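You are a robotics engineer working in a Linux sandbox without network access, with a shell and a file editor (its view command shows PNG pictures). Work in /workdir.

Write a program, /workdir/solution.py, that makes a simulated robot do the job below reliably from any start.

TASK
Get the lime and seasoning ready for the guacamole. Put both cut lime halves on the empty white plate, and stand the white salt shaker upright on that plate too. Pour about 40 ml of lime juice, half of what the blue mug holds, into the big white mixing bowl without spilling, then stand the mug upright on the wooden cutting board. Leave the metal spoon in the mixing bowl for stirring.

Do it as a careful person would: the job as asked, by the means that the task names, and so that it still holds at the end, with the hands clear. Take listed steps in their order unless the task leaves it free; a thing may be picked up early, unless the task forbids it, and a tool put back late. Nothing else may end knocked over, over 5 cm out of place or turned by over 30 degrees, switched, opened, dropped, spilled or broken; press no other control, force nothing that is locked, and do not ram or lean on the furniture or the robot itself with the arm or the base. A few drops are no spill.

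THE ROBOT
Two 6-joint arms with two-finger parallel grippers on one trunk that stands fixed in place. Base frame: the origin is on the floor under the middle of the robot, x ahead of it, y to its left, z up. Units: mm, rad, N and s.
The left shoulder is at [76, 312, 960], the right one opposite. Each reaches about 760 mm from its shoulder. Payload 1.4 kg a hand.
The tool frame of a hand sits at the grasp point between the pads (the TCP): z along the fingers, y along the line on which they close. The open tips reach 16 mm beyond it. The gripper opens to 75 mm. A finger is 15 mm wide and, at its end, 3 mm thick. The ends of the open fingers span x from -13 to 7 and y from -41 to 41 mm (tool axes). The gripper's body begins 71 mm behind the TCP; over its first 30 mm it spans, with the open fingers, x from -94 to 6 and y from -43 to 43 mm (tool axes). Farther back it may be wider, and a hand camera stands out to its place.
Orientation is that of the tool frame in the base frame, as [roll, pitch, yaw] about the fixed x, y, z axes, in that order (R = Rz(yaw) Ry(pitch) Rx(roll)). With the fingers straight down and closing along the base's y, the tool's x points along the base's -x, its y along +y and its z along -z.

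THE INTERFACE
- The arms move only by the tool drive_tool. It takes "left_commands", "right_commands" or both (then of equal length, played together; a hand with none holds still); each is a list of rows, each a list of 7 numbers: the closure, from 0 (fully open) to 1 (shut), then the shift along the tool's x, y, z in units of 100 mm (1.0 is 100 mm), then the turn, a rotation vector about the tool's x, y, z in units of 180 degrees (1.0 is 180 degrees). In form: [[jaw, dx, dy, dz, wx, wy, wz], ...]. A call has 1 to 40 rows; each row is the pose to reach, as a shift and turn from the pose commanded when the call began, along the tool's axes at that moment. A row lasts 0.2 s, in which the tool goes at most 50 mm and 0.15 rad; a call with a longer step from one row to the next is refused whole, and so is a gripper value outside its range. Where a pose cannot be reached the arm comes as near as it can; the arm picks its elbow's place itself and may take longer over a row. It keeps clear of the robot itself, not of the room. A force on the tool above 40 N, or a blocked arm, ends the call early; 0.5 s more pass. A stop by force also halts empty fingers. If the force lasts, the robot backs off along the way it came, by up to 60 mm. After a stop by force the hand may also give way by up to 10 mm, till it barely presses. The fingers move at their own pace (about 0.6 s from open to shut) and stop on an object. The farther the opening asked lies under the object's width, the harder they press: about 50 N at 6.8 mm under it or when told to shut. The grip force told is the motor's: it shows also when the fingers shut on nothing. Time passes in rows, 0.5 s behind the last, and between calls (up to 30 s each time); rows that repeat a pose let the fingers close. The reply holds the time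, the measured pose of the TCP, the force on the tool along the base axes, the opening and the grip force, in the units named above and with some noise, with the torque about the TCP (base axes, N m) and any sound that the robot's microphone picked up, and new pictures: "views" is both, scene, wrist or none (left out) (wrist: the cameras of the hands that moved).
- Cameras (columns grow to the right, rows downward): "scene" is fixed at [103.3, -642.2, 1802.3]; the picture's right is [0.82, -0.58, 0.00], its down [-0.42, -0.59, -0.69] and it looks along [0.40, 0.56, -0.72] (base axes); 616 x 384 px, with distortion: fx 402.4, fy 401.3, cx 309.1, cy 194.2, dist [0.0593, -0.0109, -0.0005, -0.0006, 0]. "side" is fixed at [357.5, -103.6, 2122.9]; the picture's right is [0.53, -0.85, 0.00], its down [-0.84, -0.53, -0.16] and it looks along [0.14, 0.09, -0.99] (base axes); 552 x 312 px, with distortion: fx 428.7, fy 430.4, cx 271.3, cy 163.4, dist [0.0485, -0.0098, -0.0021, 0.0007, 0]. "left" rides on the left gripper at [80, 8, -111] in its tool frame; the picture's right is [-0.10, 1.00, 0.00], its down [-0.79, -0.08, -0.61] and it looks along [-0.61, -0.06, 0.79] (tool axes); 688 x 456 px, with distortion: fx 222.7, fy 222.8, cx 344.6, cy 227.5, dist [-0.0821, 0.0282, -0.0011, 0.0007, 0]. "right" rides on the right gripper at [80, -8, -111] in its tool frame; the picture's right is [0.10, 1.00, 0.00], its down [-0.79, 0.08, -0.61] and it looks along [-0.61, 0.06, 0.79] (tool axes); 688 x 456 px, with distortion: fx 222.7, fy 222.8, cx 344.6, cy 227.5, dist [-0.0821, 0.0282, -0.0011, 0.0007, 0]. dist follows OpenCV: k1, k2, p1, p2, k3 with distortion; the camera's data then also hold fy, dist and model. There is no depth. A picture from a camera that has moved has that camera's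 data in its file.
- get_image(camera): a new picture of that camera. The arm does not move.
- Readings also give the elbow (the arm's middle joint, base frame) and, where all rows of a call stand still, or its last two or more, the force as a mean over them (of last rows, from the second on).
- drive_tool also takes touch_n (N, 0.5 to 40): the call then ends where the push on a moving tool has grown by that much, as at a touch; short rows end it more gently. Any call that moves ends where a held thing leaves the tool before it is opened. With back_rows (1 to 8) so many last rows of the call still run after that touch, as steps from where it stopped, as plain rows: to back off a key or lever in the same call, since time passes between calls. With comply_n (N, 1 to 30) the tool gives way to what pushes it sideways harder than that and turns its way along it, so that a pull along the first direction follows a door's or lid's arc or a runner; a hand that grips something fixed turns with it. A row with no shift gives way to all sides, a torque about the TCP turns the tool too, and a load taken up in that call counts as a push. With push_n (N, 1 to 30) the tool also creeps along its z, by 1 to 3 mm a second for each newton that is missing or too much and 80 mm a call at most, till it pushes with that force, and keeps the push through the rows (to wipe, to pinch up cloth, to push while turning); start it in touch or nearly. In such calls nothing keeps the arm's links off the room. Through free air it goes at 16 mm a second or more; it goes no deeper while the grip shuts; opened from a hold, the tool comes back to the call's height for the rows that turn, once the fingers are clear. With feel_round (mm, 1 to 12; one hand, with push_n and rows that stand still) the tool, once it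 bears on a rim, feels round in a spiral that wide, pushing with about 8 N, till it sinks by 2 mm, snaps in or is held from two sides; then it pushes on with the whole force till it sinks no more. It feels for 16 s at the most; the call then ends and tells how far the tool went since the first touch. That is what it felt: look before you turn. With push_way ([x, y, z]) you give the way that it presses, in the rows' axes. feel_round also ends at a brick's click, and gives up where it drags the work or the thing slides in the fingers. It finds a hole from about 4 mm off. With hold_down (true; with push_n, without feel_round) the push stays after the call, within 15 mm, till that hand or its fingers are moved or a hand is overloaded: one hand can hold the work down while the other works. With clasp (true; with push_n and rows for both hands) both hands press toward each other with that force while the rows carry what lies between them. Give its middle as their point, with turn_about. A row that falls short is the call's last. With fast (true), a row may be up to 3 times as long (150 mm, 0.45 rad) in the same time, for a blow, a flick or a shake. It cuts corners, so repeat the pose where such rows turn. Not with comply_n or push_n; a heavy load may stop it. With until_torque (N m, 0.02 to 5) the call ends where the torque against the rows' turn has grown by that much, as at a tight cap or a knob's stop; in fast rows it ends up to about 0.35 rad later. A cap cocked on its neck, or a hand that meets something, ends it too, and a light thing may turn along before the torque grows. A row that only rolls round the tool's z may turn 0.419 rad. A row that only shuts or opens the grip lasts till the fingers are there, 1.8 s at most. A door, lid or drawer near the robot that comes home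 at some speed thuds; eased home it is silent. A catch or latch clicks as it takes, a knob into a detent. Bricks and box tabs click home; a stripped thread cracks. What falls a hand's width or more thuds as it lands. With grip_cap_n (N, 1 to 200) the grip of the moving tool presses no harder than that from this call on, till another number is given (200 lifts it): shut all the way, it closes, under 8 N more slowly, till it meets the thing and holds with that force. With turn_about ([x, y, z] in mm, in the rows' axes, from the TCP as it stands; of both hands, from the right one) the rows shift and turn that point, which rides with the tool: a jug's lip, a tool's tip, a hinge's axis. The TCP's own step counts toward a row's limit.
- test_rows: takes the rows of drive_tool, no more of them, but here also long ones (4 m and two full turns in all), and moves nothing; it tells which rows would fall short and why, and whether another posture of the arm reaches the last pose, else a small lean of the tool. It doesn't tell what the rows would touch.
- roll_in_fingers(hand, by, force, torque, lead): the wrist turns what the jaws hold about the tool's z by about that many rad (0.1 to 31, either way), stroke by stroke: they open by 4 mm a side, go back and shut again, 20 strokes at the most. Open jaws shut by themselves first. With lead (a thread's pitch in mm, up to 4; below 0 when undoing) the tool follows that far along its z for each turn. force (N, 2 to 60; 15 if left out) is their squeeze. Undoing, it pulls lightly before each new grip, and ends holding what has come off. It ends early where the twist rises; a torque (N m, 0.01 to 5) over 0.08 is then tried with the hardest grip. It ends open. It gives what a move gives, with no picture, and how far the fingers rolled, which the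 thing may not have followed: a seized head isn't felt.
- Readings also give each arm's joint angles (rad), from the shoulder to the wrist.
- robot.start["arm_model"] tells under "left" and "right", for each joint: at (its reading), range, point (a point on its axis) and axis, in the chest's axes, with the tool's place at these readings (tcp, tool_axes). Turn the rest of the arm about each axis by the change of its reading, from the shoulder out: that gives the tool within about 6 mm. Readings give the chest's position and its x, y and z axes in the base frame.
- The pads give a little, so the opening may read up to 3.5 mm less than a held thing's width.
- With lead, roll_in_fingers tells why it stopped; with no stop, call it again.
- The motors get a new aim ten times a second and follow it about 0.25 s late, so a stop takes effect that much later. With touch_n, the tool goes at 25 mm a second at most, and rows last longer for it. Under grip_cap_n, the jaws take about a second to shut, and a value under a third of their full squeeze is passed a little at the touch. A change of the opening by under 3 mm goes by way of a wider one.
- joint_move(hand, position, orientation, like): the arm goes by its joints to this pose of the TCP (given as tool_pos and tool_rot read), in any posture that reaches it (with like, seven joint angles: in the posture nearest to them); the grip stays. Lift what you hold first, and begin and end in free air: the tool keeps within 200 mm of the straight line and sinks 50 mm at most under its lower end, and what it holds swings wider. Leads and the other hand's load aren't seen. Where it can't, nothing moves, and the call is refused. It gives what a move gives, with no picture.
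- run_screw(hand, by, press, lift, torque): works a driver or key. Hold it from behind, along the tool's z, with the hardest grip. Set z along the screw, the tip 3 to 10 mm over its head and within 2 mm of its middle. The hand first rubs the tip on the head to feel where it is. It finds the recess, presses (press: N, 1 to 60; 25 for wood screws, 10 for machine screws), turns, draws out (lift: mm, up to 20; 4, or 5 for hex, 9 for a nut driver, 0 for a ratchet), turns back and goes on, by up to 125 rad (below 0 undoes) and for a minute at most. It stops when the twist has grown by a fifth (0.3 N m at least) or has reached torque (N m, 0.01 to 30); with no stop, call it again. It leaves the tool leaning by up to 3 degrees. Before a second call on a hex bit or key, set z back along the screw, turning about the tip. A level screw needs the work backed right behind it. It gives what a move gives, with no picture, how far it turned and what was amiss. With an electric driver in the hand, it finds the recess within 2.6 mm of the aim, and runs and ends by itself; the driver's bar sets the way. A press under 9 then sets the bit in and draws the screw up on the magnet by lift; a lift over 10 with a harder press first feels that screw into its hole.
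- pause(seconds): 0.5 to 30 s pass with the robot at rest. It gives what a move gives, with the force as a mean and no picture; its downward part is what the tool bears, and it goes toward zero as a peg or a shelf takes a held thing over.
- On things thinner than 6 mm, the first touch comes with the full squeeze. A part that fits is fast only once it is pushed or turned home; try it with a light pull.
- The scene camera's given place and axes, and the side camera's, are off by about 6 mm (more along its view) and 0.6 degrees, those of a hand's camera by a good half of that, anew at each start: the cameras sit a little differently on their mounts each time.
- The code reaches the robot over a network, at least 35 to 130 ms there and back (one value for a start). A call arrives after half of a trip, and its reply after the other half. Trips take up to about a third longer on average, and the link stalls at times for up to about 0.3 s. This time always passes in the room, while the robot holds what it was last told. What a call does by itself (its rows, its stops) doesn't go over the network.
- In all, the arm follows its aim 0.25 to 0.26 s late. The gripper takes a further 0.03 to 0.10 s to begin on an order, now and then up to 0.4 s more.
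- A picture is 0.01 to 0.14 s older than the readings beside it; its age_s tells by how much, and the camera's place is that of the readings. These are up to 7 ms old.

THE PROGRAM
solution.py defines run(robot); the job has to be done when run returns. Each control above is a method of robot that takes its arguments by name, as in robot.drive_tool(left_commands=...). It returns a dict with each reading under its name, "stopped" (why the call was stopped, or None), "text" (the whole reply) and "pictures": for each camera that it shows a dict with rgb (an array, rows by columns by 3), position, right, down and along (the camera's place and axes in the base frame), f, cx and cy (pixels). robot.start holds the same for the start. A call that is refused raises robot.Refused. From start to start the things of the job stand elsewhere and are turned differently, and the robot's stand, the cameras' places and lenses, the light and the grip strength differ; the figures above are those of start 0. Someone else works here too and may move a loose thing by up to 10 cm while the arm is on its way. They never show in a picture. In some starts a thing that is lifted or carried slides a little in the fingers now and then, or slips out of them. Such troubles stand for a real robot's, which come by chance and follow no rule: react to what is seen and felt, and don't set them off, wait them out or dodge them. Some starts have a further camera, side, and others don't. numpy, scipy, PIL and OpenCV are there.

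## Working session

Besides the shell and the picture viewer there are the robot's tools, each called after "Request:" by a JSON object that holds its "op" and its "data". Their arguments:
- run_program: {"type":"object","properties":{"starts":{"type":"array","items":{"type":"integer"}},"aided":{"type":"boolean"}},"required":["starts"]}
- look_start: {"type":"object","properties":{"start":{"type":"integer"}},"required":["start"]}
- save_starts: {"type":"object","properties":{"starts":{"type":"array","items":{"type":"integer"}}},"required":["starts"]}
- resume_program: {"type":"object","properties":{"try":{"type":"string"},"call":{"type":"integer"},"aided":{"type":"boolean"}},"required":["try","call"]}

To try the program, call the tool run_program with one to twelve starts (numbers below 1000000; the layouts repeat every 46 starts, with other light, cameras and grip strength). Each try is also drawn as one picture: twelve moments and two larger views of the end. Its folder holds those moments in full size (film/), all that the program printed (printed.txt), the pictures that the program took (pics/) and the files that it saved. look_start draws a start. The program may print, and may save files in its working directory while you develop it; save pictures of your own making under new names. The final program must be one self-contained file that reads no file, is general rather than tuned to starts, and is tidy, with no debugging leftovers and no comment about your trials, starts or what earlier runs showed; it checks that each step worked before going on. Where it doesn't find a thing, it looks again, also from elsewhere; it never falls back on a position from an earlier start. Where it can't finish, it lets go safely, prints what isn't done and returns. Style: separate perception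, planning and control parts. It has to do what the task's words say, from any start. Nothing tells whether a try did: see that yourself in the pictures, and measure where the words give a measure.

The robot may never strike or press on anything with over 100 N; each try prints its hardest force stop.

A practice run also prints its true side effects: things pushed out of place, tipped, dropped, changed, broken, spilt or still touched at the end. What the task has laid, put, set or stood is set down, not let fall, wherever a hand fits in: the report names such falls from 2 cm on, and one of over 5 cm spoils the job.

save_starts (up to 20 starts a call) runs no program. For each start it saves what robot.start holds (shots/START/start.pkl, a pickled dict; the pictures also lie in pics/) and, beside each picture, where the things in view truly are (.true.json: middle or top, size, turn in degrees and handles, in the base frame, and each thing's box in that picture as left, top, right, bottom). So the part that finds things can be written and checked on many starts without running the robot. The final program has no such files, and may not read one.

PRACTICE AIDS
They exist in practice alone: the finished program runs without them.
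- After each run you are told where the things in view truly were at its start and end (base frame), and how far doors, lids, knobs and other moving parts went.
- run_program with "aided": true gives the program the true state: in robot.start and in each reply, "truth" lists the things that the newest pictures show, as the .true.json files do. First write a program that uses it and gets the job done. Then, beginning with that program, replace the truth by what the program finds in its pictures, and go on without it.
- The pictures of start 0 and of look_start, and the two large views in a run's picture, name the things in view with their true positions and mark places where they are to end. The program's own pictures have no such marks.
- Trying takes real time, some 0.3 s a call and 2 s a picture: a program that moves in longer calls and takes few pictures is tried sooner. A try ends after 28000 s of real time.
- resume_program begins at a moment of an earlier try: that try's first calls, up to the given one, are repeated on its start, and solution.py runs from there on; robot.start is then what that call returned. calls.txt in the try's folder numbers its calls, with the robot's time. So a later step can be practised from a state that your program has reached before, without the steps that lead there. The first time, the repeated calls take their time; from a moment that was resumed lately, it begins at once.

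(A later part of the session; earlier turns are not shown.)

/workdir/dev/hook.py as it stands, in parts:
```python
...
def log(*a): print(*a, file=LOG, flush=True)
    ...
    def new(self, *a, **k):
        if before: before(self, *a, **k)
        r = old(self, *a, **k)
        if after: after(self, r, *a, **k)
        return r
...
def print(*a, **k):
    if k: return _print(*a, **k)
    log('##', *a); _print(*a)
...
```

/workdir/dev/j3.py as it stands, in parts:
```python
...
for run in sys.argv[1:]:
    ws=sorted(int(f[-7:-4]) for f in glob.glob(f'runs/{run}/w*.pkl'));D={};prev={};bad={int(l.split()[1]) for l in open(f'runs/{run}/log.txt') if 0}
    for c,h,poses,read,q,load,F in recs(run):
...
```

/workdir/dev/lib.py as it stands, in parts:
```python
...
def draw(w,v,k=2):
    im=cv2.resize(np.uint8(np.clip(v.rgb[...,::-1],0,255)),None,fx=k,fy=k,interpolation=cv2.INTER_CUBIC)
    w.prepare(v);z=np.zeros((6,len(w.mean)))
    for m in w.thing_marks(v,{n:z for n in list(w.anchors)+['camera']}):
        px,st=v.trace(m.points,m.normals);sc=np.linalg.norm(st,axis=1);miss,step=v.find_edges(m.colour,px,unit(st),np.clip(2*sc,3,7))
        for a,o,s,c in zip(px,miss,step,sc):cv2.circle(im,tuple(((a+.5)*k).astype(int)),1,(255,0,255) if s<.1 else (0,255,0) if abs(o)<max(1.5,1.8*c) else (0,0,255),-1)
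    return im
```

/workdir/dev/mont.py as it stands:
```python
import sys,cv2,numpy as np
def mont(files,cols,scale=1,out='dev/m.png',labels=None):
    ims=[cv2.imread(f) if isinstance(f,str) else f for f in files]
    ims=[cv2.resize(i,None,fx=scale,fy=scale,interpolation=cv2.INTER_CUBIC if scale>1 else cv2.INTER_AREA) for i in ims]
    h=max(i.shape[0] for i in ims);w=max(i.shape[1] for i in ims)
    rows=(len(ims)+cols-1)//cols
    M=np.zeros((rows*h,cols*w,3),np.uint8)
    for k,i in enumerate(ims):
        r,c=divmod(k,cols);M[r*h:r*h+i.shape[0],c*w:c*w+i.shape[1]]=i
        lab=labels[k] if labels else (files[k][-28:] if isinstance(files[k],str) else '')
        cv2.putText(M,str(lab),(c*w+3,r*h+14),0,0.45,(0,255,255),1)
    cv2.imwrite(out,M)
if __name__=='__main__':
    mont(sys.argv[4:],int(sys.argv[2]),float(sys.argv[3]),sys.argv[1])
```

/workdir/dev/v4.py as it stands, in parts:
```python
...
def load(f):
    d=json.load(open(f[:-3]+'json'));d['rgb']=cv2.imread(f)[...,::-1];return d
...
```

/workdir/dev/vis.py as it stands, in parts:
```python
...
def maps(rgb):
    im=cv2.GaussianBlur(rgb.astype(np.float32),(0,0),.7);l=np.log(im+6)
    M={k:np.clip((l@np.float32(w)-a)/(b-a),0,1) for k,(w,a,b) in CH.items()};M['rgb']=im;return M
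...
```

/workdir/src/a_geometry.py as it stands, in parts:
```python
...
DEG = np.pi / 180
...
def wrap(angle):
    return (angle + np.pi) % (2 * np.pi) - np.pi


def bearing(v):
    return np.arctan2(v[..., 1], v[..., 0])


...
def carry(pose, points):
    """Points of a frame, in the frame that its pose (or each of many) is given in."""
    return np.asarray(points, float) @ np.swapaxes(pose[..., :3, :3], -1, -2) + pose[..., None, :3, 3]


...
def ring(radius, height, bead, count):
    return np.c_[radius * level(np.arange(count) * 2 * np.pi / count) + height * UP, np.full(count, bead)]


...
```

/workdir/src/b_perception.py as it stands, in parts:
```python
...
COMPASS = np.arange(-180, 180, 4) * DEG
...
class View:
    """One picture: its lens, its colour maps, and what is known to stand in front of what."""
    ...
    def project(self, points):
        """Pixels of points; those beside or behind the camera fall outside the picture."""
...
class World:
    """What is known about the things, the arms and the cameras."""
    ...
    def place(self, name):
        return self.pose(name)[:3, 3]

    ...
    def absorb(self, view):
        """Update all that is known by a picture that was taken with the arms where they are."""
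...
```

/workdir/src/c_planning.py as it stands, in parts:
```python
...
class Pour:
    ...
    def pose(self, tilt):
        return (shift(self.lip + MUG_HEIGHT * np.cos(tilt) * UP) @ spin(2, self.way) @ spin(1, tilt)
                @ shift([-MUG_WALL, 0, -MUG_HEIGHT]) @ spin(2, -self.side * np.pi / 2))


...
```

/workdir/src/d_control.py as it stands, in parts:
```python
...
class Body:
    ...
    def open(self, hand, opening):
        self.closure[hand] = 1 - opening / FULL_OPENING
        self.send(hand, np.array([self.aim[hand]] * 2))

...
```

View /workdir/dev/m.png

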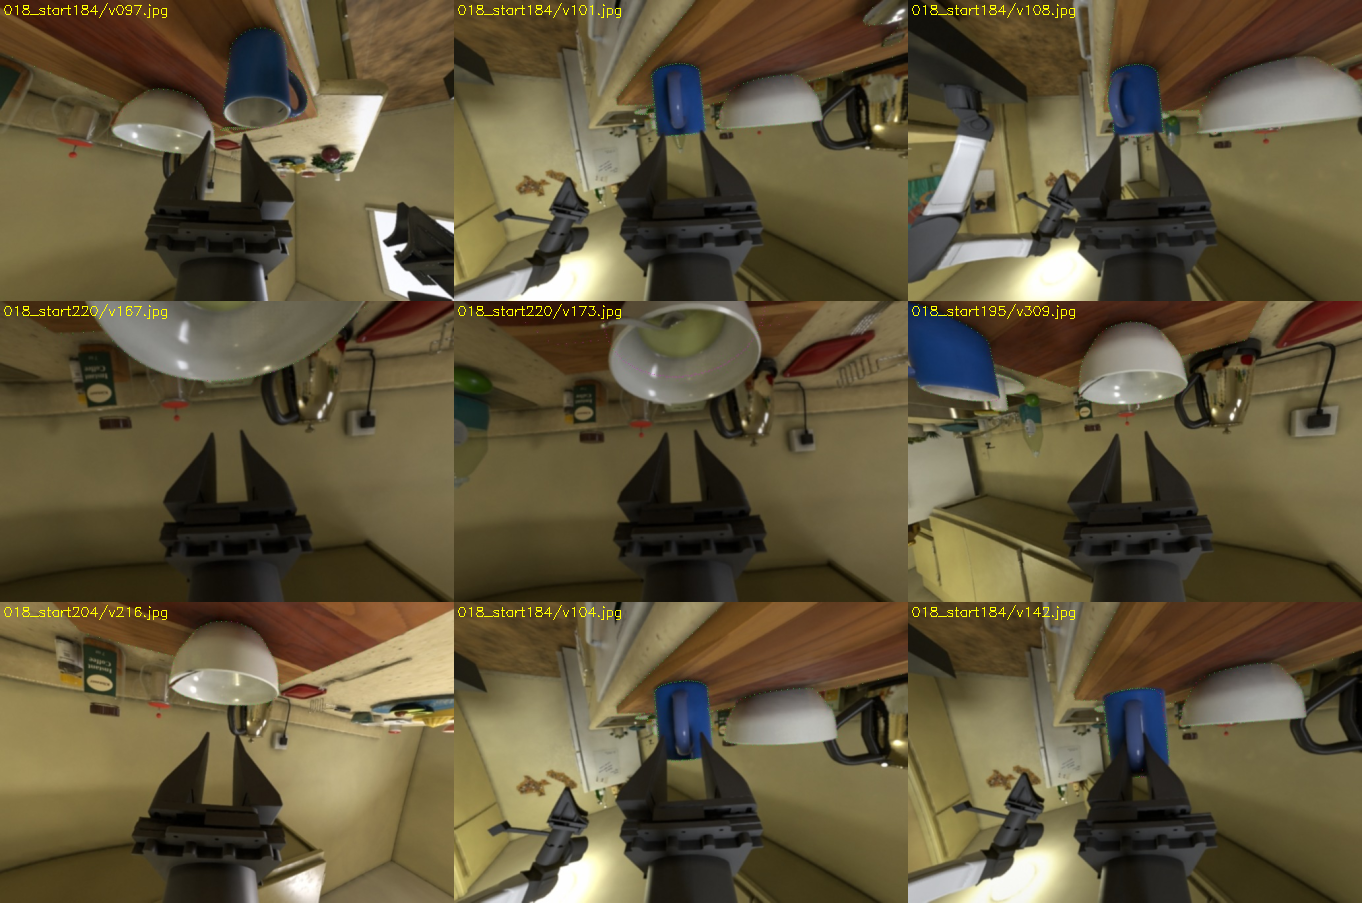

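```bash
cd /workdir; export OMP_NUM_THREADS=1 OPENBLAS_NUM_THREADS=1; cat dev/lib.py; cat > dev/h1.py <<'E'
exec(open('/workdir/dev/lib.py').read())
run=sys.argv[1]
for n in map(int,sys.argv[2:]):
    D,name,raw=pickle.load(open(f'runs/{run}/w{n:03d}.pkl','rb'));w=World();w.__dict__=D;v=View(name,raw)
    y0=bearing(w.pose('mug')[:3,0])/DEG; old=w.handle_votes.copy(); w.absorb(v); new=w.handle_votes-0.9*old
    cam=bearing(v.eye-w.place('mug'))/DEG
    print(n,name,f'yaw {y0:.0f} -> {bearing(w.pose("mug")[:3,0])/DEG:.0f} cam {cam:.0f} sd {np.sqrt(w.cov[w.slots["mug"][5],w.slots["mug"][5]])/DEG:.1f}')
    k=np.flatnonzero(np.abs(wrap(COMPASS-125*DEG))<50*DEG)[::2]
    print('   ',' '.join(f'{COMPASS[i]/DEG:.0f}:{new[i]:.2f}/{w.handle_votes[i]:.2f}' for i in k))
E
python dev/h1.py 018_start184 97 101 102 104 108 109 113 114 118 127 130
```

```text
import glob,pickle,json,time,sys
for f in sorted(glob.glob('/workdir/src/*.py')):exec(compile(open(f).read(),f,'exec'))
sys.path.insert(0,'/workdir/dev')
from mont import mont
np.set_printoptions(precision=1,suppress=True,linewidth=200)
def start(s): return pickle.load(open(f'/workdir/shots/{s}/start.pkl','rb'))
def rpose(r,h):
    p=shift(r[h+'_tool_pos']);p[:3,:3]=Rotation.from_euler('xyz',r[h+'_tool_rot']).as_matrix();return p
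def true_things(L):
    K={'cutting board':'board','mixing bowl':'bowl','side plate':'plate','salt shaker':'salt','mug':'mug','lime half':'lime','spoon':'spoon'};T={}
    L=sorted({(t['name'],tuple(t['centre'])):t for t in L if 'centre' in t and t['name'] in K}.items())
    for _,t in L:
        k=K[t['name']];yaw=float(t['yaw'])*DEG;p=np.r_[np.array(t['centre'][:2],float),t['foot_top_z'][0]]
        if k=='lime':k=LIMES[LIMES[0] in T]
        if k=='mug':p=p-19*level(yaw)
        if k=='spoon':p=p+63*level(yaw)
        if k=='board':yaw=1*DEG
        T[k]=shift(p)@spin(2,yaw if k in('mug','spoon','board') else 0)
    if 'board' not in T and 'bowl' in T:T['board']=shift(T['bowl'][:3,3]+[-86,-30,-20])@spin(2,DEG)
    return T
def truth(s): return true_things([t for f in glob.glob(f'/workdir/shots/{s}/pics/*.true.json') for t in json.load(open(f))['things']])
def draw(w,v,k=2):
    im=cv2.resize(np.uint8(np.clip(v.rgb[...,::-1],0,255)),None,fx=k,fy=k,interpolation=cv2.INTER_CUBIC)
    w.prepare(v);z=np.zeros((6,len(w.mean)))
    for m in w.thing_marks(v,{n:z for n in list(w.anchors)+['camera']}):
        px,st=v.trace(m.points,m.normals);sc=np.linalg.norm(st,axis=1);miss,step=v.find_edges(m.colour,px,unit(st),np.clip(2*sc,3,7))
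        for a,o,s,c in zip(px,miss,step,sc):cv2.circle(im,tuple(((a+.5)*k).astype(int)),1,(255,0,255) if s<.1 else (0,255,0) if abs(o)<max(1.5,1.8*c) else (0,0,255),-1)
    return im
97 right yaw 128 -> 127 cam -119 sd 1.0
    76:0.00/0.06 84:0.00/0.07 92:0.00/0.07 100:0.00/0.08 108:0.08/0.17 116:-0.15/-0.06 124:0.46/0.55 132:0.07/0.15 140:-0.03/0.05 148:-0.01/0.07 156:-0.10/-0.02 164:-0.07/0.00 172:0.02/0.08
101 left yaw 127 -> 127 cam 125 sd 2.2
    76:-0.15/-0.10 84:-0.09/-0.03 92:-0.05/0.02 100:0.01/0.08 108:0.21/0.36 116:0.00/-0.05 124:0.00/0.50 132:0.00/0.14 140:0.04/0.09 148:0.13/0.19 156:-0.05/-0.06 164:-0.11/-0.10 172:-0.10/-0.03
102 scene yaw 127 -> 127 cam 118 sd 2.2
    76:-0.01/-0.10 84:-0.00/-0.03 92:0.00/0.02 100:0.01/0.08 108:0.04/0.36 116:-0.01/-0.05 124:0.05/0.50 132:0.01/0.14 140:0.01/0.09 148:0.02/0.19 156:-0.01/-0.06 164:-0.01/-0.10 172:-0.00/-0.03
104 left yaw 127 -> 108 cam 125 sd 8.5
    76:-0.17/-0.26 84:-0.07/-0.09 92:-0.07/-0.05 100:-0.07/0.00 108:0.20/0.52 116:0.00/-0.05 124:0.00/0.45 132:0.00/0.13 140:0.00/0.08 148:0.07/0.25 156:-0.06/-0.12 164:-0.10/-0.19 172:-0.09/-0.11
108 left yaw 108 -> 128 cam 106 sd 11.6
    76:0.04/-0.20 84:0.06/-0.03 92:0.00/-0.05 100:0.00/0.00 108:0.00/0.47 116:0.00/-0.04 124:0.19/0.60 132:-0.09/0.03 140:-0.15/-0.07 148:-0.27/-0.05 156:-0.15/-0.25 164:-0.11/-0.29 172:-0.12/-0.23
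109 scene yaw 128 -> 129 cam 118 sd 4.5
    76:0.00/-0.18 84:0.00/-0.03 92:0.08/0.04 100:0.09/0.09 108:0.14/0.56 116:0.13/0.09 124:0.14/0.67 132:0.18/0.21 140:0.13/0.07 148:0.08/0.04 156:0.00/-0.23 164:0.00/-0.26 172:0.00/-0.20
113 left yaw 129 -> 108 cam 127 sd 9.3
    76:-0.22/-0.38 84:-0.15/-0.17 92:-0.07/-0.04 100:-0.00/0.08 108:0.27/0.77 116:0.00/0.09 124:0.00/0.60 132:0.00/0.18 140:0.00/0.06 148:0.22/0.25 156:0.11/-0.10 164:-0.06/-0.29 172:-0.09/-0.28
114 scene yaw 108 -> 108 cam 118 sd 9.0
    76:0.00/-0.34 84:0.08/-0.07 92:0.25/0.21 100:0.00/0.07 108:0.00/0.69 116:0.00/0.08 124:0.00/0.54 132:0.00/0.17 140:0.00/0.05 148:0.00/0.22 156:0.00/-0.09 164:0.00/-0.26 172:0.00/-0.25
118 left yaw 108 -> 128 cam 106 sd 11.6
    76:0.02/-0.28 84:0.10/0.03 92:0.00/0.19 100:0.00/0.07 108:0.00/0.63 116:0.00/0.07 124:0.19/0.68 132:-0.09/0.06 140:-0.16/-0.11 148:-0.23/-0.03 156:-0.16/-0.24 164:-0.14/-0.37 172:-0.14/-0.36
127 side yaw 88 -> 128 cam 124 sd 9.0
    76:-0.16/-0.52 84:-0.16/-0.14 92:-0.11/0.42 100:-0.15/-0.05 108:-0.28/0.35 116:-0.26/-0.13 124:0.68/1.18 132:0.24/0.37 140:-0.42/-0.40 148:-0.20/-0.01 156:-0.02/-0.09 164:-0.11/-0.40 172:-0.21/-0.46
130 left yaw 128 -> 126 cam 127 sd 7.7
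    76:-0.20/-0.66 84:-0.15/-0.28 92:-0.05/0.33 100:-0.03/-0.08 108:0.24/0.56 116:0.00/-0.11 124:0.00/1.06 132:0.00/0.33 140:0.00/-0.36 148:0.15/0.13 156:0.03/-0.05 164:-0.08/-0.44 172:-0.09/-0.51
```

```bash
cd /workdir/runs; grep -h -E 'WAIT|   MUG' 01[0-3]*/log.txt | cut -c1-420 | tail -8; grep -E 'search spoon' 018_start195/log.txt 018_start204/log.txt 018_start199/log.txt| cut -c1-120; rm -f ../dev/m.png; grep -B4 '## juice' 018_start199/log.txt | grep -E 'see|held' | cut -c1-150
```

```text
   WAIT tilt 75.46 [{'centre': [714.0, -124.0, 1099.0], 'yaw': -140.0, 'tilt': 76, 'foot_top_z': [1049.0, 1150.0]}] [{'centre': [692.0, -67.0, 983.0], 'yaw': -180.0, 'tilt': 0, 'foot_top_z': [935.0, 1031.0]}]
   MUG [{'centre': [509.0, -239.0, 982.0], 'yaw': -171.0, 'tilt': 0, 'foot_top_z': [935.0, 1030.0]}] [{'centre': [692.0, -67.0, 983.0], 'yaw': -180.0, 'tilt': 0, 'foot_top_z': [935.0, 1031.0]}]
   WAIT tilt 75.27 [{'centre': [677.0, -59.0, 1098.0], 'yaw': 164.0, 'tilt': 75, 'foot_top_z': [1048.0, 1149.0]}] [{'centre': [710.0, -10.0, 983.0], 'yaw': -180.0, 'tilt': 0, 'foot_top_z': [935.0, 1031.0]}]
   MUG [{'centre': [513.0, -164.0, 982.0], 'yaw': 136.0, 'tilt': 0, 'foot_top_z': [935.0, 1030.0]}] [{'centre': [710.0, -10.0, 983.0], 'yaw': -180.0, 'tilt': 0, 'foot_top_z': [935.0, 1031.0]}]
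018_start195/log.txt:  search spoon [633.1 237.4 935. ] yaw -178 merit 2.07
018_start195/log.txt:  search spoon [634.  237.8 935. ] yaw -179 merit 1.16
018_start195/log.txt:  search spoon [522.3  27.1 935. ] yaw -82 merit 0.59
018_start195/log.txt:  search spoon [539.1 -56.7 935. ] yaw -82 merit 2.43
018_start195/log.txt:  search spoon [712.2 106.7 941.2] yaw -171 merit 0.23
018_start195/log.txt:  search spoon [742.4 267.2 935. ] yaw -1 merit 0.51
018_start195/log.txt:  search spoon [677.5 286.3 915. ] yaw 4 merit 0.39
018_start195/log.txt:  search spoon [603.  286.9 915. ] yaw 176 merit 0.20
018_start195/log.txt:  search spoon [793.  291.9 915. ] yaw -159 merit 0.67
018_start195/log.txt:  search spoon [728.  286.9 915. ] yaw 4 merit 0.36
018_start195/log.txt:  search spoon [638.  286.9 915. ] yaw 0 merit 0.21
018_start195/log.txt:  search spoon [788.  291.9 915. ] yaw -160 merit 0.65
018_start195/log.txt:  search spoon [713.  286.9 915. ] yaw 0 merit 0.39
018_start195/log.txt:  search spoon [633.  286.9 915. ] yaw 0 merit 0.25
018_start195/log.txt:  search spoon [788.  291.9 915. ] yaw -160 merit 0.68
018_start195/log.txt:  search spoon [728.  286.9 915. ] yaw 4 merit 0.36
018_start195/log.txt:  search spoon [638.  286.9 915. ] yaw 0 merit 0.25
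018_start204/log.txt:  search spoon [600.9  98.5 935. ] yaw -168 merit 2.93
018_start204/log.txt:  search spoon [680.3 -52.6 941.1] yaw -110 merit 0.42
018_start204/log.txt:  search spoon [743.7  21.3 941.1] yaw -90 merit 0.33
018_start204/log.txt:  search spoon [861.8  18.  935. ] yaw -102 merit 0.16
018_start204/log.txt:  search spoon [697.2  -9.5 941.1] yaw -107 merit 0.16
018_start204/log.txt:  search spoon [857.4  29.4 935. ] yaw -93 merit 0.14
018_start199/log.txt:  search spoon [409.3 450.7 935. ] yaw -180 merit 0.63
018_start199/log.txt:  search spoon [532.5 455.7 935. ] yaw -172 merit 0.20
018_start199/log.txt:  search spoon [532.1 460.8 935. ] yaw -174 merit 0.29
018_start199/log.txt:  search spoon [533.  456.3 935. ] yaw -172 merit 0.33
018_start199/log.txt:  search spoon [531.4 459.5 935. ] yaw 140 merit 0.20
018_start199/log.txt:  search spoon [546.3 459.3 935. ] yaw -175 merit 0.30
018_start199/log.txt:  search spoon [541.7 457.5 935. ] yaw -172 merit 0.60
018_start199/log.txt:  search spoon [535.9 456.3 935. ] yaw -172 merit 0.41
018_start199/log.txt:  search spoon [524.2 464.  935. ] yaw -176 merit 0.45
018_start199/log.txt:  search spoon [404.3 450.9 935. ] yaw 179 merit 0.80
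  see 147 scene dtool [0. 0. 0.] [0. 0. 0.] boa:0.72/0.93 bow:0.77/0.91 mug:0.45/0.37 pla:0.90/1.00 fir:0.86/0.79 sec:0.73/0.56 sal:0.44/0.50 spo:0.20
    held mug foot [ 670.2  341.7 1078.1] tilt 61.6 moved [ 1.2 -1.1 -1.6] [-0.7  1.7 -0.1]
  see 148 side dtool [0. 0. 0.] [0. 0. 0.] boa:0.70/0.93 bow:0.51/1.00 mug:0.48/0.64 pla:1.00/1.00 fir:0.71/1.00 sec:0.71/1.00 spo:1.00/0.38
    held mug foot [ 671.2  341.2 1078.1] tilt 61.5 moved [ 0.7 -1.1 -1. ] [-0.6  1.2 -0.1]
  see 158 scene dtool [0. 0. 0.] [0. 0. 0.] boa:0.72/0.89 bow:0.82/0.88 mug:0.45/0.47 pla:0.90/1.00 fir:0.86/0.79 sec:0.73/0.56 sal:0.44/0.50 spo:0.26
    held mug foot [ 666.   339.5 1086.2] tilt 60.3 moved [ 0.7 -2.5  0.6] [ 0.5  0.9 -0.1]
  see 159 side dtool [0. 0. 0.] [0. 0. 0.] boa:0.68/0.93 bow:0.51/1.00 mug:0.50/0.69 pla:1.00/1.00 fir:0.71/1.00 sec:0.71/1.00 sal:0.36/1.00 spo:1.00/
    held mug foot [ 665.8  338.8 1086.3] tilt 60.2 moved [ 0.6 -2.6  0.3] [ 0.4  0.8 -0.4]
```

```bash
cd /workdir; export OMP_NUM_THREADS=1 OPENBLAS_NUM_THREADS=1; cat > dev/p1.py <<'E'
exec(open('/workdir/dev/lib.py').read())
import re
ims=[]
for run in sys.argv[1:]:
    L=open(f'runs/{run}/log.txt').read().split('\n'); last=None; row=[]
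    for l in L:
        m=re.match(r'  see (\d+) scene',l)
        if m: last=int(m[1])
        if l.startswith('## juice') or l.startswith('   JUICE'):
            D,name,raw=pickle.load(open(f'runs/{run}/w{last:03d}.pkl','rb'));w=World();w.__dict__=D;v=View(name,raw);w.absorb(v)
            c=v.project(carry(w.pose('mug'),[[0,0,70]]))[0].astype(int)
            k=4;im=cv2.resize(np.ascontiguousarray(raw['rgb'][...,::-1]),None,fx=k,fy=k,interpolation=cv2.INTER_CUBIC)
            for p in v.project(carry(w.pose('mug'),ring(35.5,95,0,16)[:,:3])): cv2.circle(im,tuple(((p+.5)*k).astype(int)),1,(0,0,255),-1)
            im=im[(c[1]-30)*k:(c[1]+30)*k,(c[0]-30)*k:(c[0]+30)*k].copy()
            cv2.putText(im,run[-3:]+l[8:],(2,12),0,.45,(0,255,255)); row.append(im)
    if len(row)>=2: ims.append(np.vstack(row[:2]))
cv2.imwrite('dev/m.png',np.hstack(ims))
E
rm -f dev/m.png; python dev/p1.py 018_start{199,217,220,195,204}
```

```text
(no output)
```

View /workdir/dev/m.png

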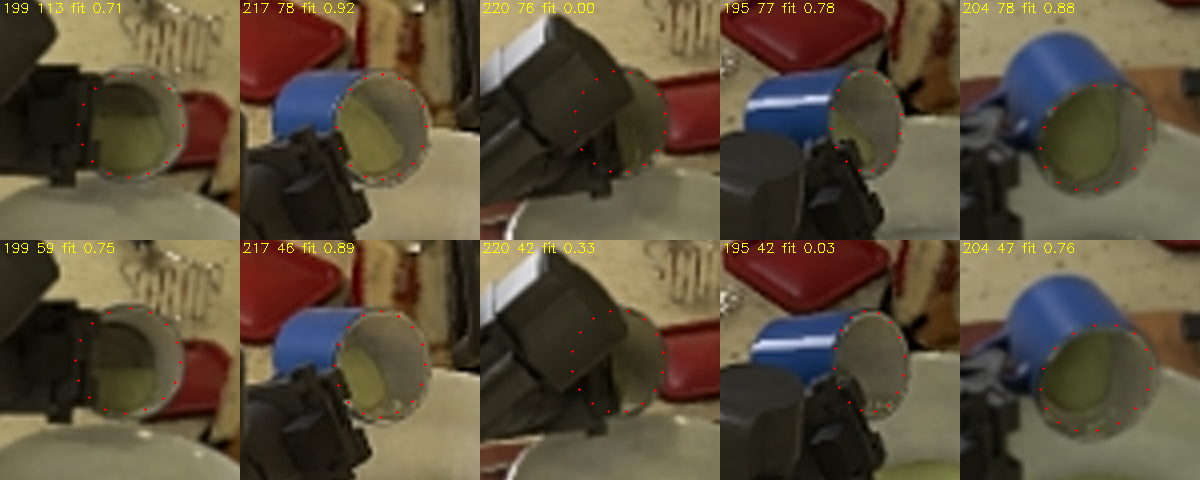

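```bash
cd /workdir/runs; awk '/^PLAN salt/{p=1} p' 018_start195/log.txt | cut -c1-170 | sed -n 1,48p; echo; awk '/^SET_DOWN mug cpu 140/{p=1} p' 018_start199/log.txt | cut -c1-170 | sed -n 14,48p
```

```text
PLAN salt right cost 4.03 stop
PARK left cpu 45
    call 59 t=119.4 r rows 2 at [ 661.1 -432.4  993.9] p55 lead [-2.2  3.5  6.3] F [0.1, 0.4, -0.5] w 71.6 g 0.1 
    call 60 t=122.3 r rows 11 at [ 729.  -169.9 1061. ] p80 lead [ 1.3  2.6 -9.9] F [-0.4, 0.8, 2.1] w 71.6 g 0.1 
   settled [ 1.1 -1.8 -2.3]
  see 61 right dtool [ 0.2 -1.1  0.6] [-0.1 -0.  -0.1] boa:0.12/0.74 bow:0.56/0.40 sal:0.88/0.83
  see 62 scene dtool [0. 0. 0.] [0. 0. 0.] boa:0.58/0.94 bow:0.69/1.00 mug:0.72/0.95 pla:1.00/1.00 fir:1.00/0.68 sec:1.00/0.72 sal:0.36/1.00 spo:0.94/0.44
    call 63 t=126.1 r rows 6 at [ 759.2 -168.5 1035.7] p80 lead [ 3.6 -0.7 -6.3] F [-8.6, -1.0, -1.7] w 71.6 g 0.1 
   settled [ 2.1  1.3 -1.7]
  see 64 right dtool [-0.1  0.2 -0.4] [0. 0. 0.] boa:0.14/0.75 bow:0.55/0.27 sal:1.00/0.52
    call 65 t=128.6 r rows 5 at [ 780.4 -164.5 1026.3] p81 lead [  2.6  -1.1 -14.4] F [3.2, 1.8, 2.1] w 71.6 g 0.1 
    call 66 t=130.0 r rows 4 at [ 779.7 -165.  1011.7] p79 lead [  1.2  -1.8 -12.5] F [-2.1, 0.1, 1.4] w 71.6 g 0.1 
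    call 67 t=131.2 r rows 3 at [ 780.4 -165.2 1012.6] p79 lead [ 2.2 -1.8 -9.7] F [-5.5, -0.4, 1.4] w 71.6 g 0.0 
    call 68 t=132.4 r rows 3 at [ 780.4 -165.3 1012.3] p79 lead [  1.   -1.3 -12. ] F [0.1, 0.9, 2.4] w 71.6 g 0.1 
   settled [1.6 0.6 6.2]
TAKE salt right cpu 48
    call 69 t=135.2 r rows 3 at [ 780.2 -166.  1013.2] p79 lead [  1.2  -0.6 -12.9] F [5.2, 1.3, 0.5] w 34.9 g 22.8 {'grip_cap_n': 25}
    !! stopped in row 7 (right hand): the held thing left the tool; the commanded pose is now the measured one stopped in row 7 (right hand): the held thing left the tool
## Trouble: the right arm was stopped: stopped in row 7 (right hand): the held thing left the tool; the commanded pose is now the measured one
RECOVER cpu 48
    call 71 t=139.4 r rows 2 at [ 773.4 -166.1 1041.7] p80 lead [ 1.8 -0.1 13.8] F [-1.3, -1.1, -0.9] w 41.2 g 0.2 
    call 72 t=141.7 r rows 8 at [ 722.5 -172.3 1061.8] p77 lead [-0.7  0.9 22.5] F [6.9, 0.3, 1.2] w 41.2 g 0.1 
  see 73 scene dtool [0. 0. 0.] [0. 0. 0.] boa:0.60/0.89 bow:0.67/1.00 mug:0.72/0.95 pla:1.00/1.00 fir:1.00/0.63 sec:1.00/0.78 spo:0.94/0.53
  see 74 side dtool [0. 0. 0.] [0. 0. 0.] boa:0.64/0.86 bow:1.00/1.00 mug:0.85/0.88 pla:1.00/1.00 fir:0.94/1.00 sec:0.94/0.88 spo:1.00/0.93
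PARK left cpu 50
PARK right cpu 50
    call 75 t=148.6 r rows 19 at [ 269.3 -377.2 1151. ] p36 lead [-1.8 -1.1 -1.8] F [2.1, -0.3, 2.5] w 41.2 g 0.0 
   settled [ 0.7 -2.8 -1. ]
  see 76 scene dtool [0. 0. 0.] [0. 0. 0.] boa:0.76/0.91 bow:1.00/0.99 mug:0.72/0.95 pla:1.00/1.00 fir:1.00/0.68 sec:1.00/0.72 spo:0.94/0.44
  see 77 side dtool [0. 0. 0.] [0. 0. 0.] boa:0.83/0.86 bow:1.00/1.00 mug:0.85/0.88 pla:1.00/1.00 fir:0.94/1.00 sec:0.94/0.94 spo:1.00/0.93
  see 78 left dtool [ 0.2  0.  -0.1] [-0.  -0.   0.1] boa:0.83/0.96 bow:0.47/0.93 mug:0.68/0.96 pla:0.91/0.97 fir:0.80/0.75 sec:0.60/1.00 spo:0.92/0.83
  see 79 right dtool [0.7 0.1 0.7] [-0.1 -0.3  0.1] boa:0.66/0.97 bow:1.00/0.89 mug:0.69/0.86 pla:0.89/1.00 fir:0.83/0.93 sec:0.47/1.00
  search salt [ 796.4 -172.2  935. ] yaw 0 merit 2.80
PLAN salt right cost 3.36 stop
PARK left cpu 60
    call 80 t=160.1 r rows 2 at [ 269.  -376.8 1151.1] p35 lead [-0.8 -1.5 -1.2] F [-0.9, 0.9, -0.6] w 72.0 g 0.0 
    call 81 t=164.6 r rows 19 at [ 725.3 -179.1 1062.4] p80 lead [ 2.5 -0.3 -4.7] F [-7.4, -2.3, -2.2] w 72.0 g 0.0 
   settled [ 1.3 -2.3 -3.9]
  see 82 right dtool [ 0.3 -0.8 -0.1] [-0.2 -0.  -0.1] boa:0.12/0.74 bow:0.56/0.40 sal:0.86/0.99
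  see 83 scene dtool [0. 0. 0.] [0. 0. 0.] boa:0.58/0.94 bow:0.70/1.00 mug:0.72/0.95 pla:1.00/1.00 fir:1.00/0.63 sec:1.00/0.78 spo:0.94/0.47 sal:0.44/0.91
    call 84 t=168.1 r rows 6 at [ 759.4 -180.  1038.6] p81 lead [  0.8  -3.  -11.7] F [3.3, 0.6, 0.7] w 72.0 g 0.1 
    call 85 t=169.3 r rows 3 at [ 759.3 -180.4 1036.1] p80 lead [  0.4  -1.9 -13.9] F [-5.2, -0.2, 0.3] w 72.0 g 0.0 
   settled [-0.3  1.1 -2.3]
  see 86 right dtool [ 0.   0.5 -0.3] [ 0. -0. -0.] boa:0.14/0.79 bow:0.54/0.28 sal:1.00/0.93
    call 87 t=171.7 r rows 5 at [ 780.5 -177.8 1019.2] p80 lead [ -0.5  -2.9 -14.5] F [-2.2, 0.6, 1.1] w 72.0 g 0.1 
   settled [-0.1 -1.2 -0.8]
TAKE salt right cpu 62
    call 88 t=174.3 r rows 3 at [ 781.8 -178.1 1015.4] p80 lead [ -1.8  -2.6 -10.7] F [-4.2, -0.2, -0.3] w 38.7 g 24.2 {'grip_cap_n': 25}

   settled [-1.8  0.7 -0.1]
    call 168 t=356.0 l rows 6 at [427.   50.  988.1] p41 lead [-1.7 -0.3 -4.1] F [2.0, -2.1, 3.6] w 13.0 g 51.0 
    call 169 t=357.2 l rows 2 at [425.6  50.9 986.8] p40 lead [-0.3 -1.2 -2.6] F [-1.1, 2.2, -0.3] w 32.1 g 0.0 
    call 170 t=359.4 l rows 8 at [ 403.4   67.4 1043.6] p40 lead [0.1 0.9 7.7] F [0.7, -1.5, -1.3] w 32.1 g 0.1 
  see 171 left dtool [-0.4 -0.6  0.6] [ 0.  -0.2 -0.1] boa:0.29/1.00 bow:0.59/0.86 mug:0.49/0.95 pla:0.42/1.00 sec:0.65/0.87
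   MUG [] []
LAY_SPOON cpu 144
PARK right cpu 144
    call 172 t=364.9 l rows 19 at [ 629.3  465.4 1025.9] p46 lead [-2.3  2.6  7.1] F [14.0, 5.0, 4.7] w 32.1 g 0.0 
   settled [-0.9 -0.   5. ]
  see 173 left dtool [-0.3 -1.  -0.2] [-0.3  0.1 -0. ] boa:0.14/1.00 bow:0.42/0.87 spo:0.48/0.06
  search spoon [535.9 456.3 935. ] yaw -172 merit 0.41
  see 173 left dtool [-0.2  0.   0.1] [-0.  0.  0.] boa:0.15/1.00 bow:0.42/0.87 spo:0.39/0.19
  see 174 scene dtool [0. 0. 0.] [0. 0. 0.] boa:0.70/0.91 bow:1.00/0.79 mug:0.71/0.94 pla:0.90/1.00 fir:0.86/0.79 sec:0.73/0.56 sal:0.44/0.50 spo:0.47/0.19
  see 175 side dtool [0. 0. 0.] [0. 0. 0.] boa:0.73/0.93 bow:1.00/1.00 mug:0.83/1.00 pla:1.00/1.00 fir:0.71/1.00 sec:0.71/1.00 sal:0.36/1.00 spo:0.50/0.53
PLAN spoon left cost 0.63 stop
PARK right cpu 156
    call 176 t=378.3 l rows 2 at [ 627.1  466.  1023.3] p46 lead [-0.8  1.   9.7] F [3.4, 0.6, 0.0] w 34.1 g 0.0 
    call 177 t=379.9 l rows 5 at [ 563.5  460.4 1015.5] p39 lead [-2.7  1.3  6.1] F [5.6, 1.1, 2.5] w 34.1 g 0.2 
   settled [0.2 1.  5.4]
  see 178 left dtool [-0.3 -0.2  0.1] [-0.  -0.  -0.1] boa:0.13/1.00 bow:0.74/0.86 spo:1.00/0.04
  see 179 scene dtool [0. 0. 0.] [0. 0. 0.] boa:0.72/0.93 bow:1.00/0.80 mug:0.71/1.00 pla:0.90/1.00 fir:0.86/0.74 sec:0.73/0.56 sal:0.44/0.50 spo:0.46/0.31
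  search spoon [524.2 464.  935. ] yaw -176 merit 0.45
  see 178 left dtool [-0.1 -0.   0.1] [ 0.  0. -0.] boa:0.11/1.00 bow:0.74/0.88 spo:0.88/0.31
  see 179 scene dtool [0. 0. 0.] [0. 0. 0.] boa:0.70/0.93 bow:1.00/0.80 mug:0.71/1.00 pla:0.90/1.00 fir:0.86/0.79 sec:0.73/0.56 sal:0.44/0.50 spo:0.54/0.32
  see 180 side dtool [0. 0. 0.] [0. 0. 0.] boa:0.78/0.94 bow:1.00/1.00 mug:0.83/1.00 pla:1.00/1.00 fir:0.71/1.00 sec:0.71/1.00 sal:0.36/1.00 spo:0.56/0.53
## Trouble: the spoon isn't where it was
RECOVER cpu 162
    call 181 t=387.1 l rows 2 at [ 561.1  460.5 1014.4] p39 lead [-0.9  1.   7.5] F [-0.9, 0.5, -2.4] w 59.1 g 0.1 
    call 182 t=389.1 l rows 7 at [ 534.8  458.4 1070.2] p39 lead [-1.9  0.4  9.4] F [0.9, 0.1, -1.6] w 59.1 g 0.0 
  see 183 scene dtool [0. 0. 0.] [0. 0. 0.] boa:0.75/0.93 bow:1.00/0.83 mug:0.71/0.98 pla:0.90/1.00 fir:0.86/0.79 sec:0.73/0.56 sal:0.44/0.50
  see 184 side dtool [0. 0. 0.] [0. 0. 0.] boa:0.85/0.94 bow:1.00/1.00 mug:0.83/1.00 pla:1.00/1.00 fir:0.71/1.00 sec:0.71/1.00 sal:0.36/1.00
LAY_SPOON cpu 163
PARK right cpu 163
    call 185 t=393.6 l rows 10 at [ 637.1  234.8 1134.8] p59 lead [ 2.5 -1.6 -4.2] F [2.7, 0.2, 2.6] w 59.1 g 0.1 
```

```bash
cd /workdir/runs; grep -E 'search spoon|spo:' 018_start199/log.txt | sed -E 's/dtool.*(spo:)/\1/' | awk '{printf "%s |", $0}' | sed 's/  */ /g; s/see //g' | cut -c1-3500; echo; grep -h -A1 'TAKE salt' 0*/log.txt | grep -oE 'p[0-9]+ | w [0-9.]+' | tr -d '\n'; echo;  grep -h -A1 -E 'TAKE .* lime' 01*/log.txt | grep -oE ' w [0-9.]+' | tr -d '\n'
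```

```text
 search spoon [409.3 450.7 935. ] yaw -180 merit 0.63 | 4 scene spo:0.57/0.29 | 5 side spo:1.00/0.29 | 6 left spo:1.00/0.79 | 10 right spo:0.38/0.00 | 11 scene spo:0.30/0.18 | search spoon [532.5 455.7 935. ] yaw -172 merit 0.20 | 10 right spo:0.38/0.05 | 11 scene spo:0.30/0.18 | 12 side spo:1.00/0.34 | 14 right spo:0.37/0.05 | 18 right spo:0.36/0.00 | 20 right spo:0.24/0.33 | 21 scene spo:0.54/0.15 | search spoon [532.1 460.8 935. ] yaw -174 merit 0.29 | 20 right spo:0.24/0.33 | 21 scene spo:0.54/0.15 | 22 side spo:1.00/0.31 | 24 right spo:0.26/0.50 | 29 right spo:0.21/0.38 | 32 right spo:0.40/0.24 | 35 right spo:0.38/0.24 | 41 right spo:0.37/0.20 | 44 scene spo:0.54/0.15 fir:0.22/1.00 | 47 scene spo:0.54/0.15 | 50 scene spo:0.54/0.15 | 62 right spo:0.49/0.19 | 63 scene spo:0.54/0.15 | search spoon [533. 456.3 935. ] yaw -172 merit 0.33 | 62 right spo:0.37/0.21 | 63 scene spo:0.41/0.14 | 64 side spo:1.00/0.38 | 66 right spo:0.37/0.10 | 73 right spo:0.15/0.12 | 75 right spo:0.54/0.05 | 76 scene spo:0.40/0.36 | search spoon [531.4 459.5 935. ] yaw 140 merit 0.20 | 75 right spo:0.54/0.05 | 76 scene spo:0.43/0.33 | 77 side spo:1.00/0.41 | 79 right spo:0.58/0.36 | 84 right spo:0.49/0.24 | 87 right spo:0.50/0.33 | 88 scene spo:0.46/0.31 | 90 right spo:0.49/0.11 | 94 right spo:0.49/0.22 | 97 scene spo:0.46/0.31 | 108 left spo:0.54/0.19 | 109 scene spo:0.46/0.31 | search spoon [546.3 459.3 935. ] yaw -175 merit 0.30 | 108 left spo:0.54/0.22 | 109 scene spo:0.43/0.40 | 110 side spo:1.00/0.41 | 121 scene spo:0.40/0.43 | 131 left spo:1.00/0.21 | 132 scene spo:0.46/0.38 | search spoon [541.7 457.5 935. ] yaw -172 merit 0.60 | 131 left spo:1.00/0.21 | 132 scene spo:0.47/0.31 | 133 side spo:1.00/0.41 | 135 left spo:0.90/0.19 | 139 left spo:1.00/0.20 | 143 left spo:0.19/0.50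 | 144 scene spo:0.43/0.40 | 146 left spo:0.20/0.47 | 147 scene spo:0.20/0.71 | 148 side spo:1.00/0.38 | 150 left spo:0.30/0.36 | 152 side spo:1.00/0.38 sal:0.36/1.00 | 157 left spo:0.23/0.53 | 158 scene spo:0.26/0.67 | 159 side spo:1.00/0.38 | 163 scene spo:0.43/0.40 | 173 left spo:0.48/0.06 | search spoon [535.9 456.3 935. ] yaw -172 merit 0.41 | 173 left spo:0.39/0.19 | 174 scene spo:0.47/0.19 | 175 side spo:0.50/0.53 | 178 left spo:1.00/0.04 | 179 scene spo:0.46/0.31 | search spoon [524.2 464. 935. ] yaw -176 merit 0.45 | 178 left spo:0.88/0.31 | 179 scene spo:0.54/0.32 | 180 side spo:0.56/0.53 | search spoon [404.3 450.9 935. ] yaw 179 merit 0.80 | 195 left spo:0.47/0.91 | 198 left spo:0.54/0.91 | 199 scene spo:1.00/0.27 | 202 left spo:0.57/0.92 | 209 left spo:0.49/0.79 | 212 left spo:0.17/0.27 | 213 scene spo:0.72/0.11 | 216 left spo:0.48/0.00 |

p71  w 39.5p79  w 34.9p80  w 38.7p65  w 39.6p80  w 39.2p50  w 39.3p71  w 39.3p81  w 39.1p58  w 39.1p65  w 39.1
 w 46.8 w 47.7 w 47.0 w 47.4 w 47.0 w 47.2 w 46.9 w 47.9 w 47.7 w 47.4 w 46.7 w 47.1 w 47.6
```

```bash
cd /workdir; export OMP_NUM_THREADS=1 OPENBLAS_NUM_THREADS=1; cat > dev/p2.py <<'E'
exec(open('/workdir/dev/lib.py').read())
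ims=[]; run=sys.argv[1]; P=np.array(eval(sys.argv[2]),float); col=sys.argv[3]
for n in map(int,sys.argv[4:]):
    D,name,raw=pickle.load(open(f'runs/{run}/w{n:03d}.pkl','rb'));w=World();w.__dict__=D;v=View(name,raw);w.absorb(v)
    c=v.project(P[None])[0].astype(int); R=int(np.clip(120*v.focal[0]/np.linalg.norm(v.eye-P),30,150))
    cut=lambda im,k: cv2.resize(cv2.getRectSubPix(im,(2*R*k,2*R*k),(float(c[0]*k),float(c[1]*k))),(280,280),interpolation=cv2.INTER_CUBIC)
    ims.append(np.vstack([cut(draw(w,v,3),3),cut(cv2.cvtColor(np.uint8(v.maps[col]*255),cv2.COLOR_GRAY2BGR),1)]))
cv2.imwrite('dev/m.png',np.hstack(ims))
E
rm -f dev/m.png; python dev/p2.py 018_start199 "[471,451,940]" metal 4 5 6 10 199
```

```text
(no output)
```

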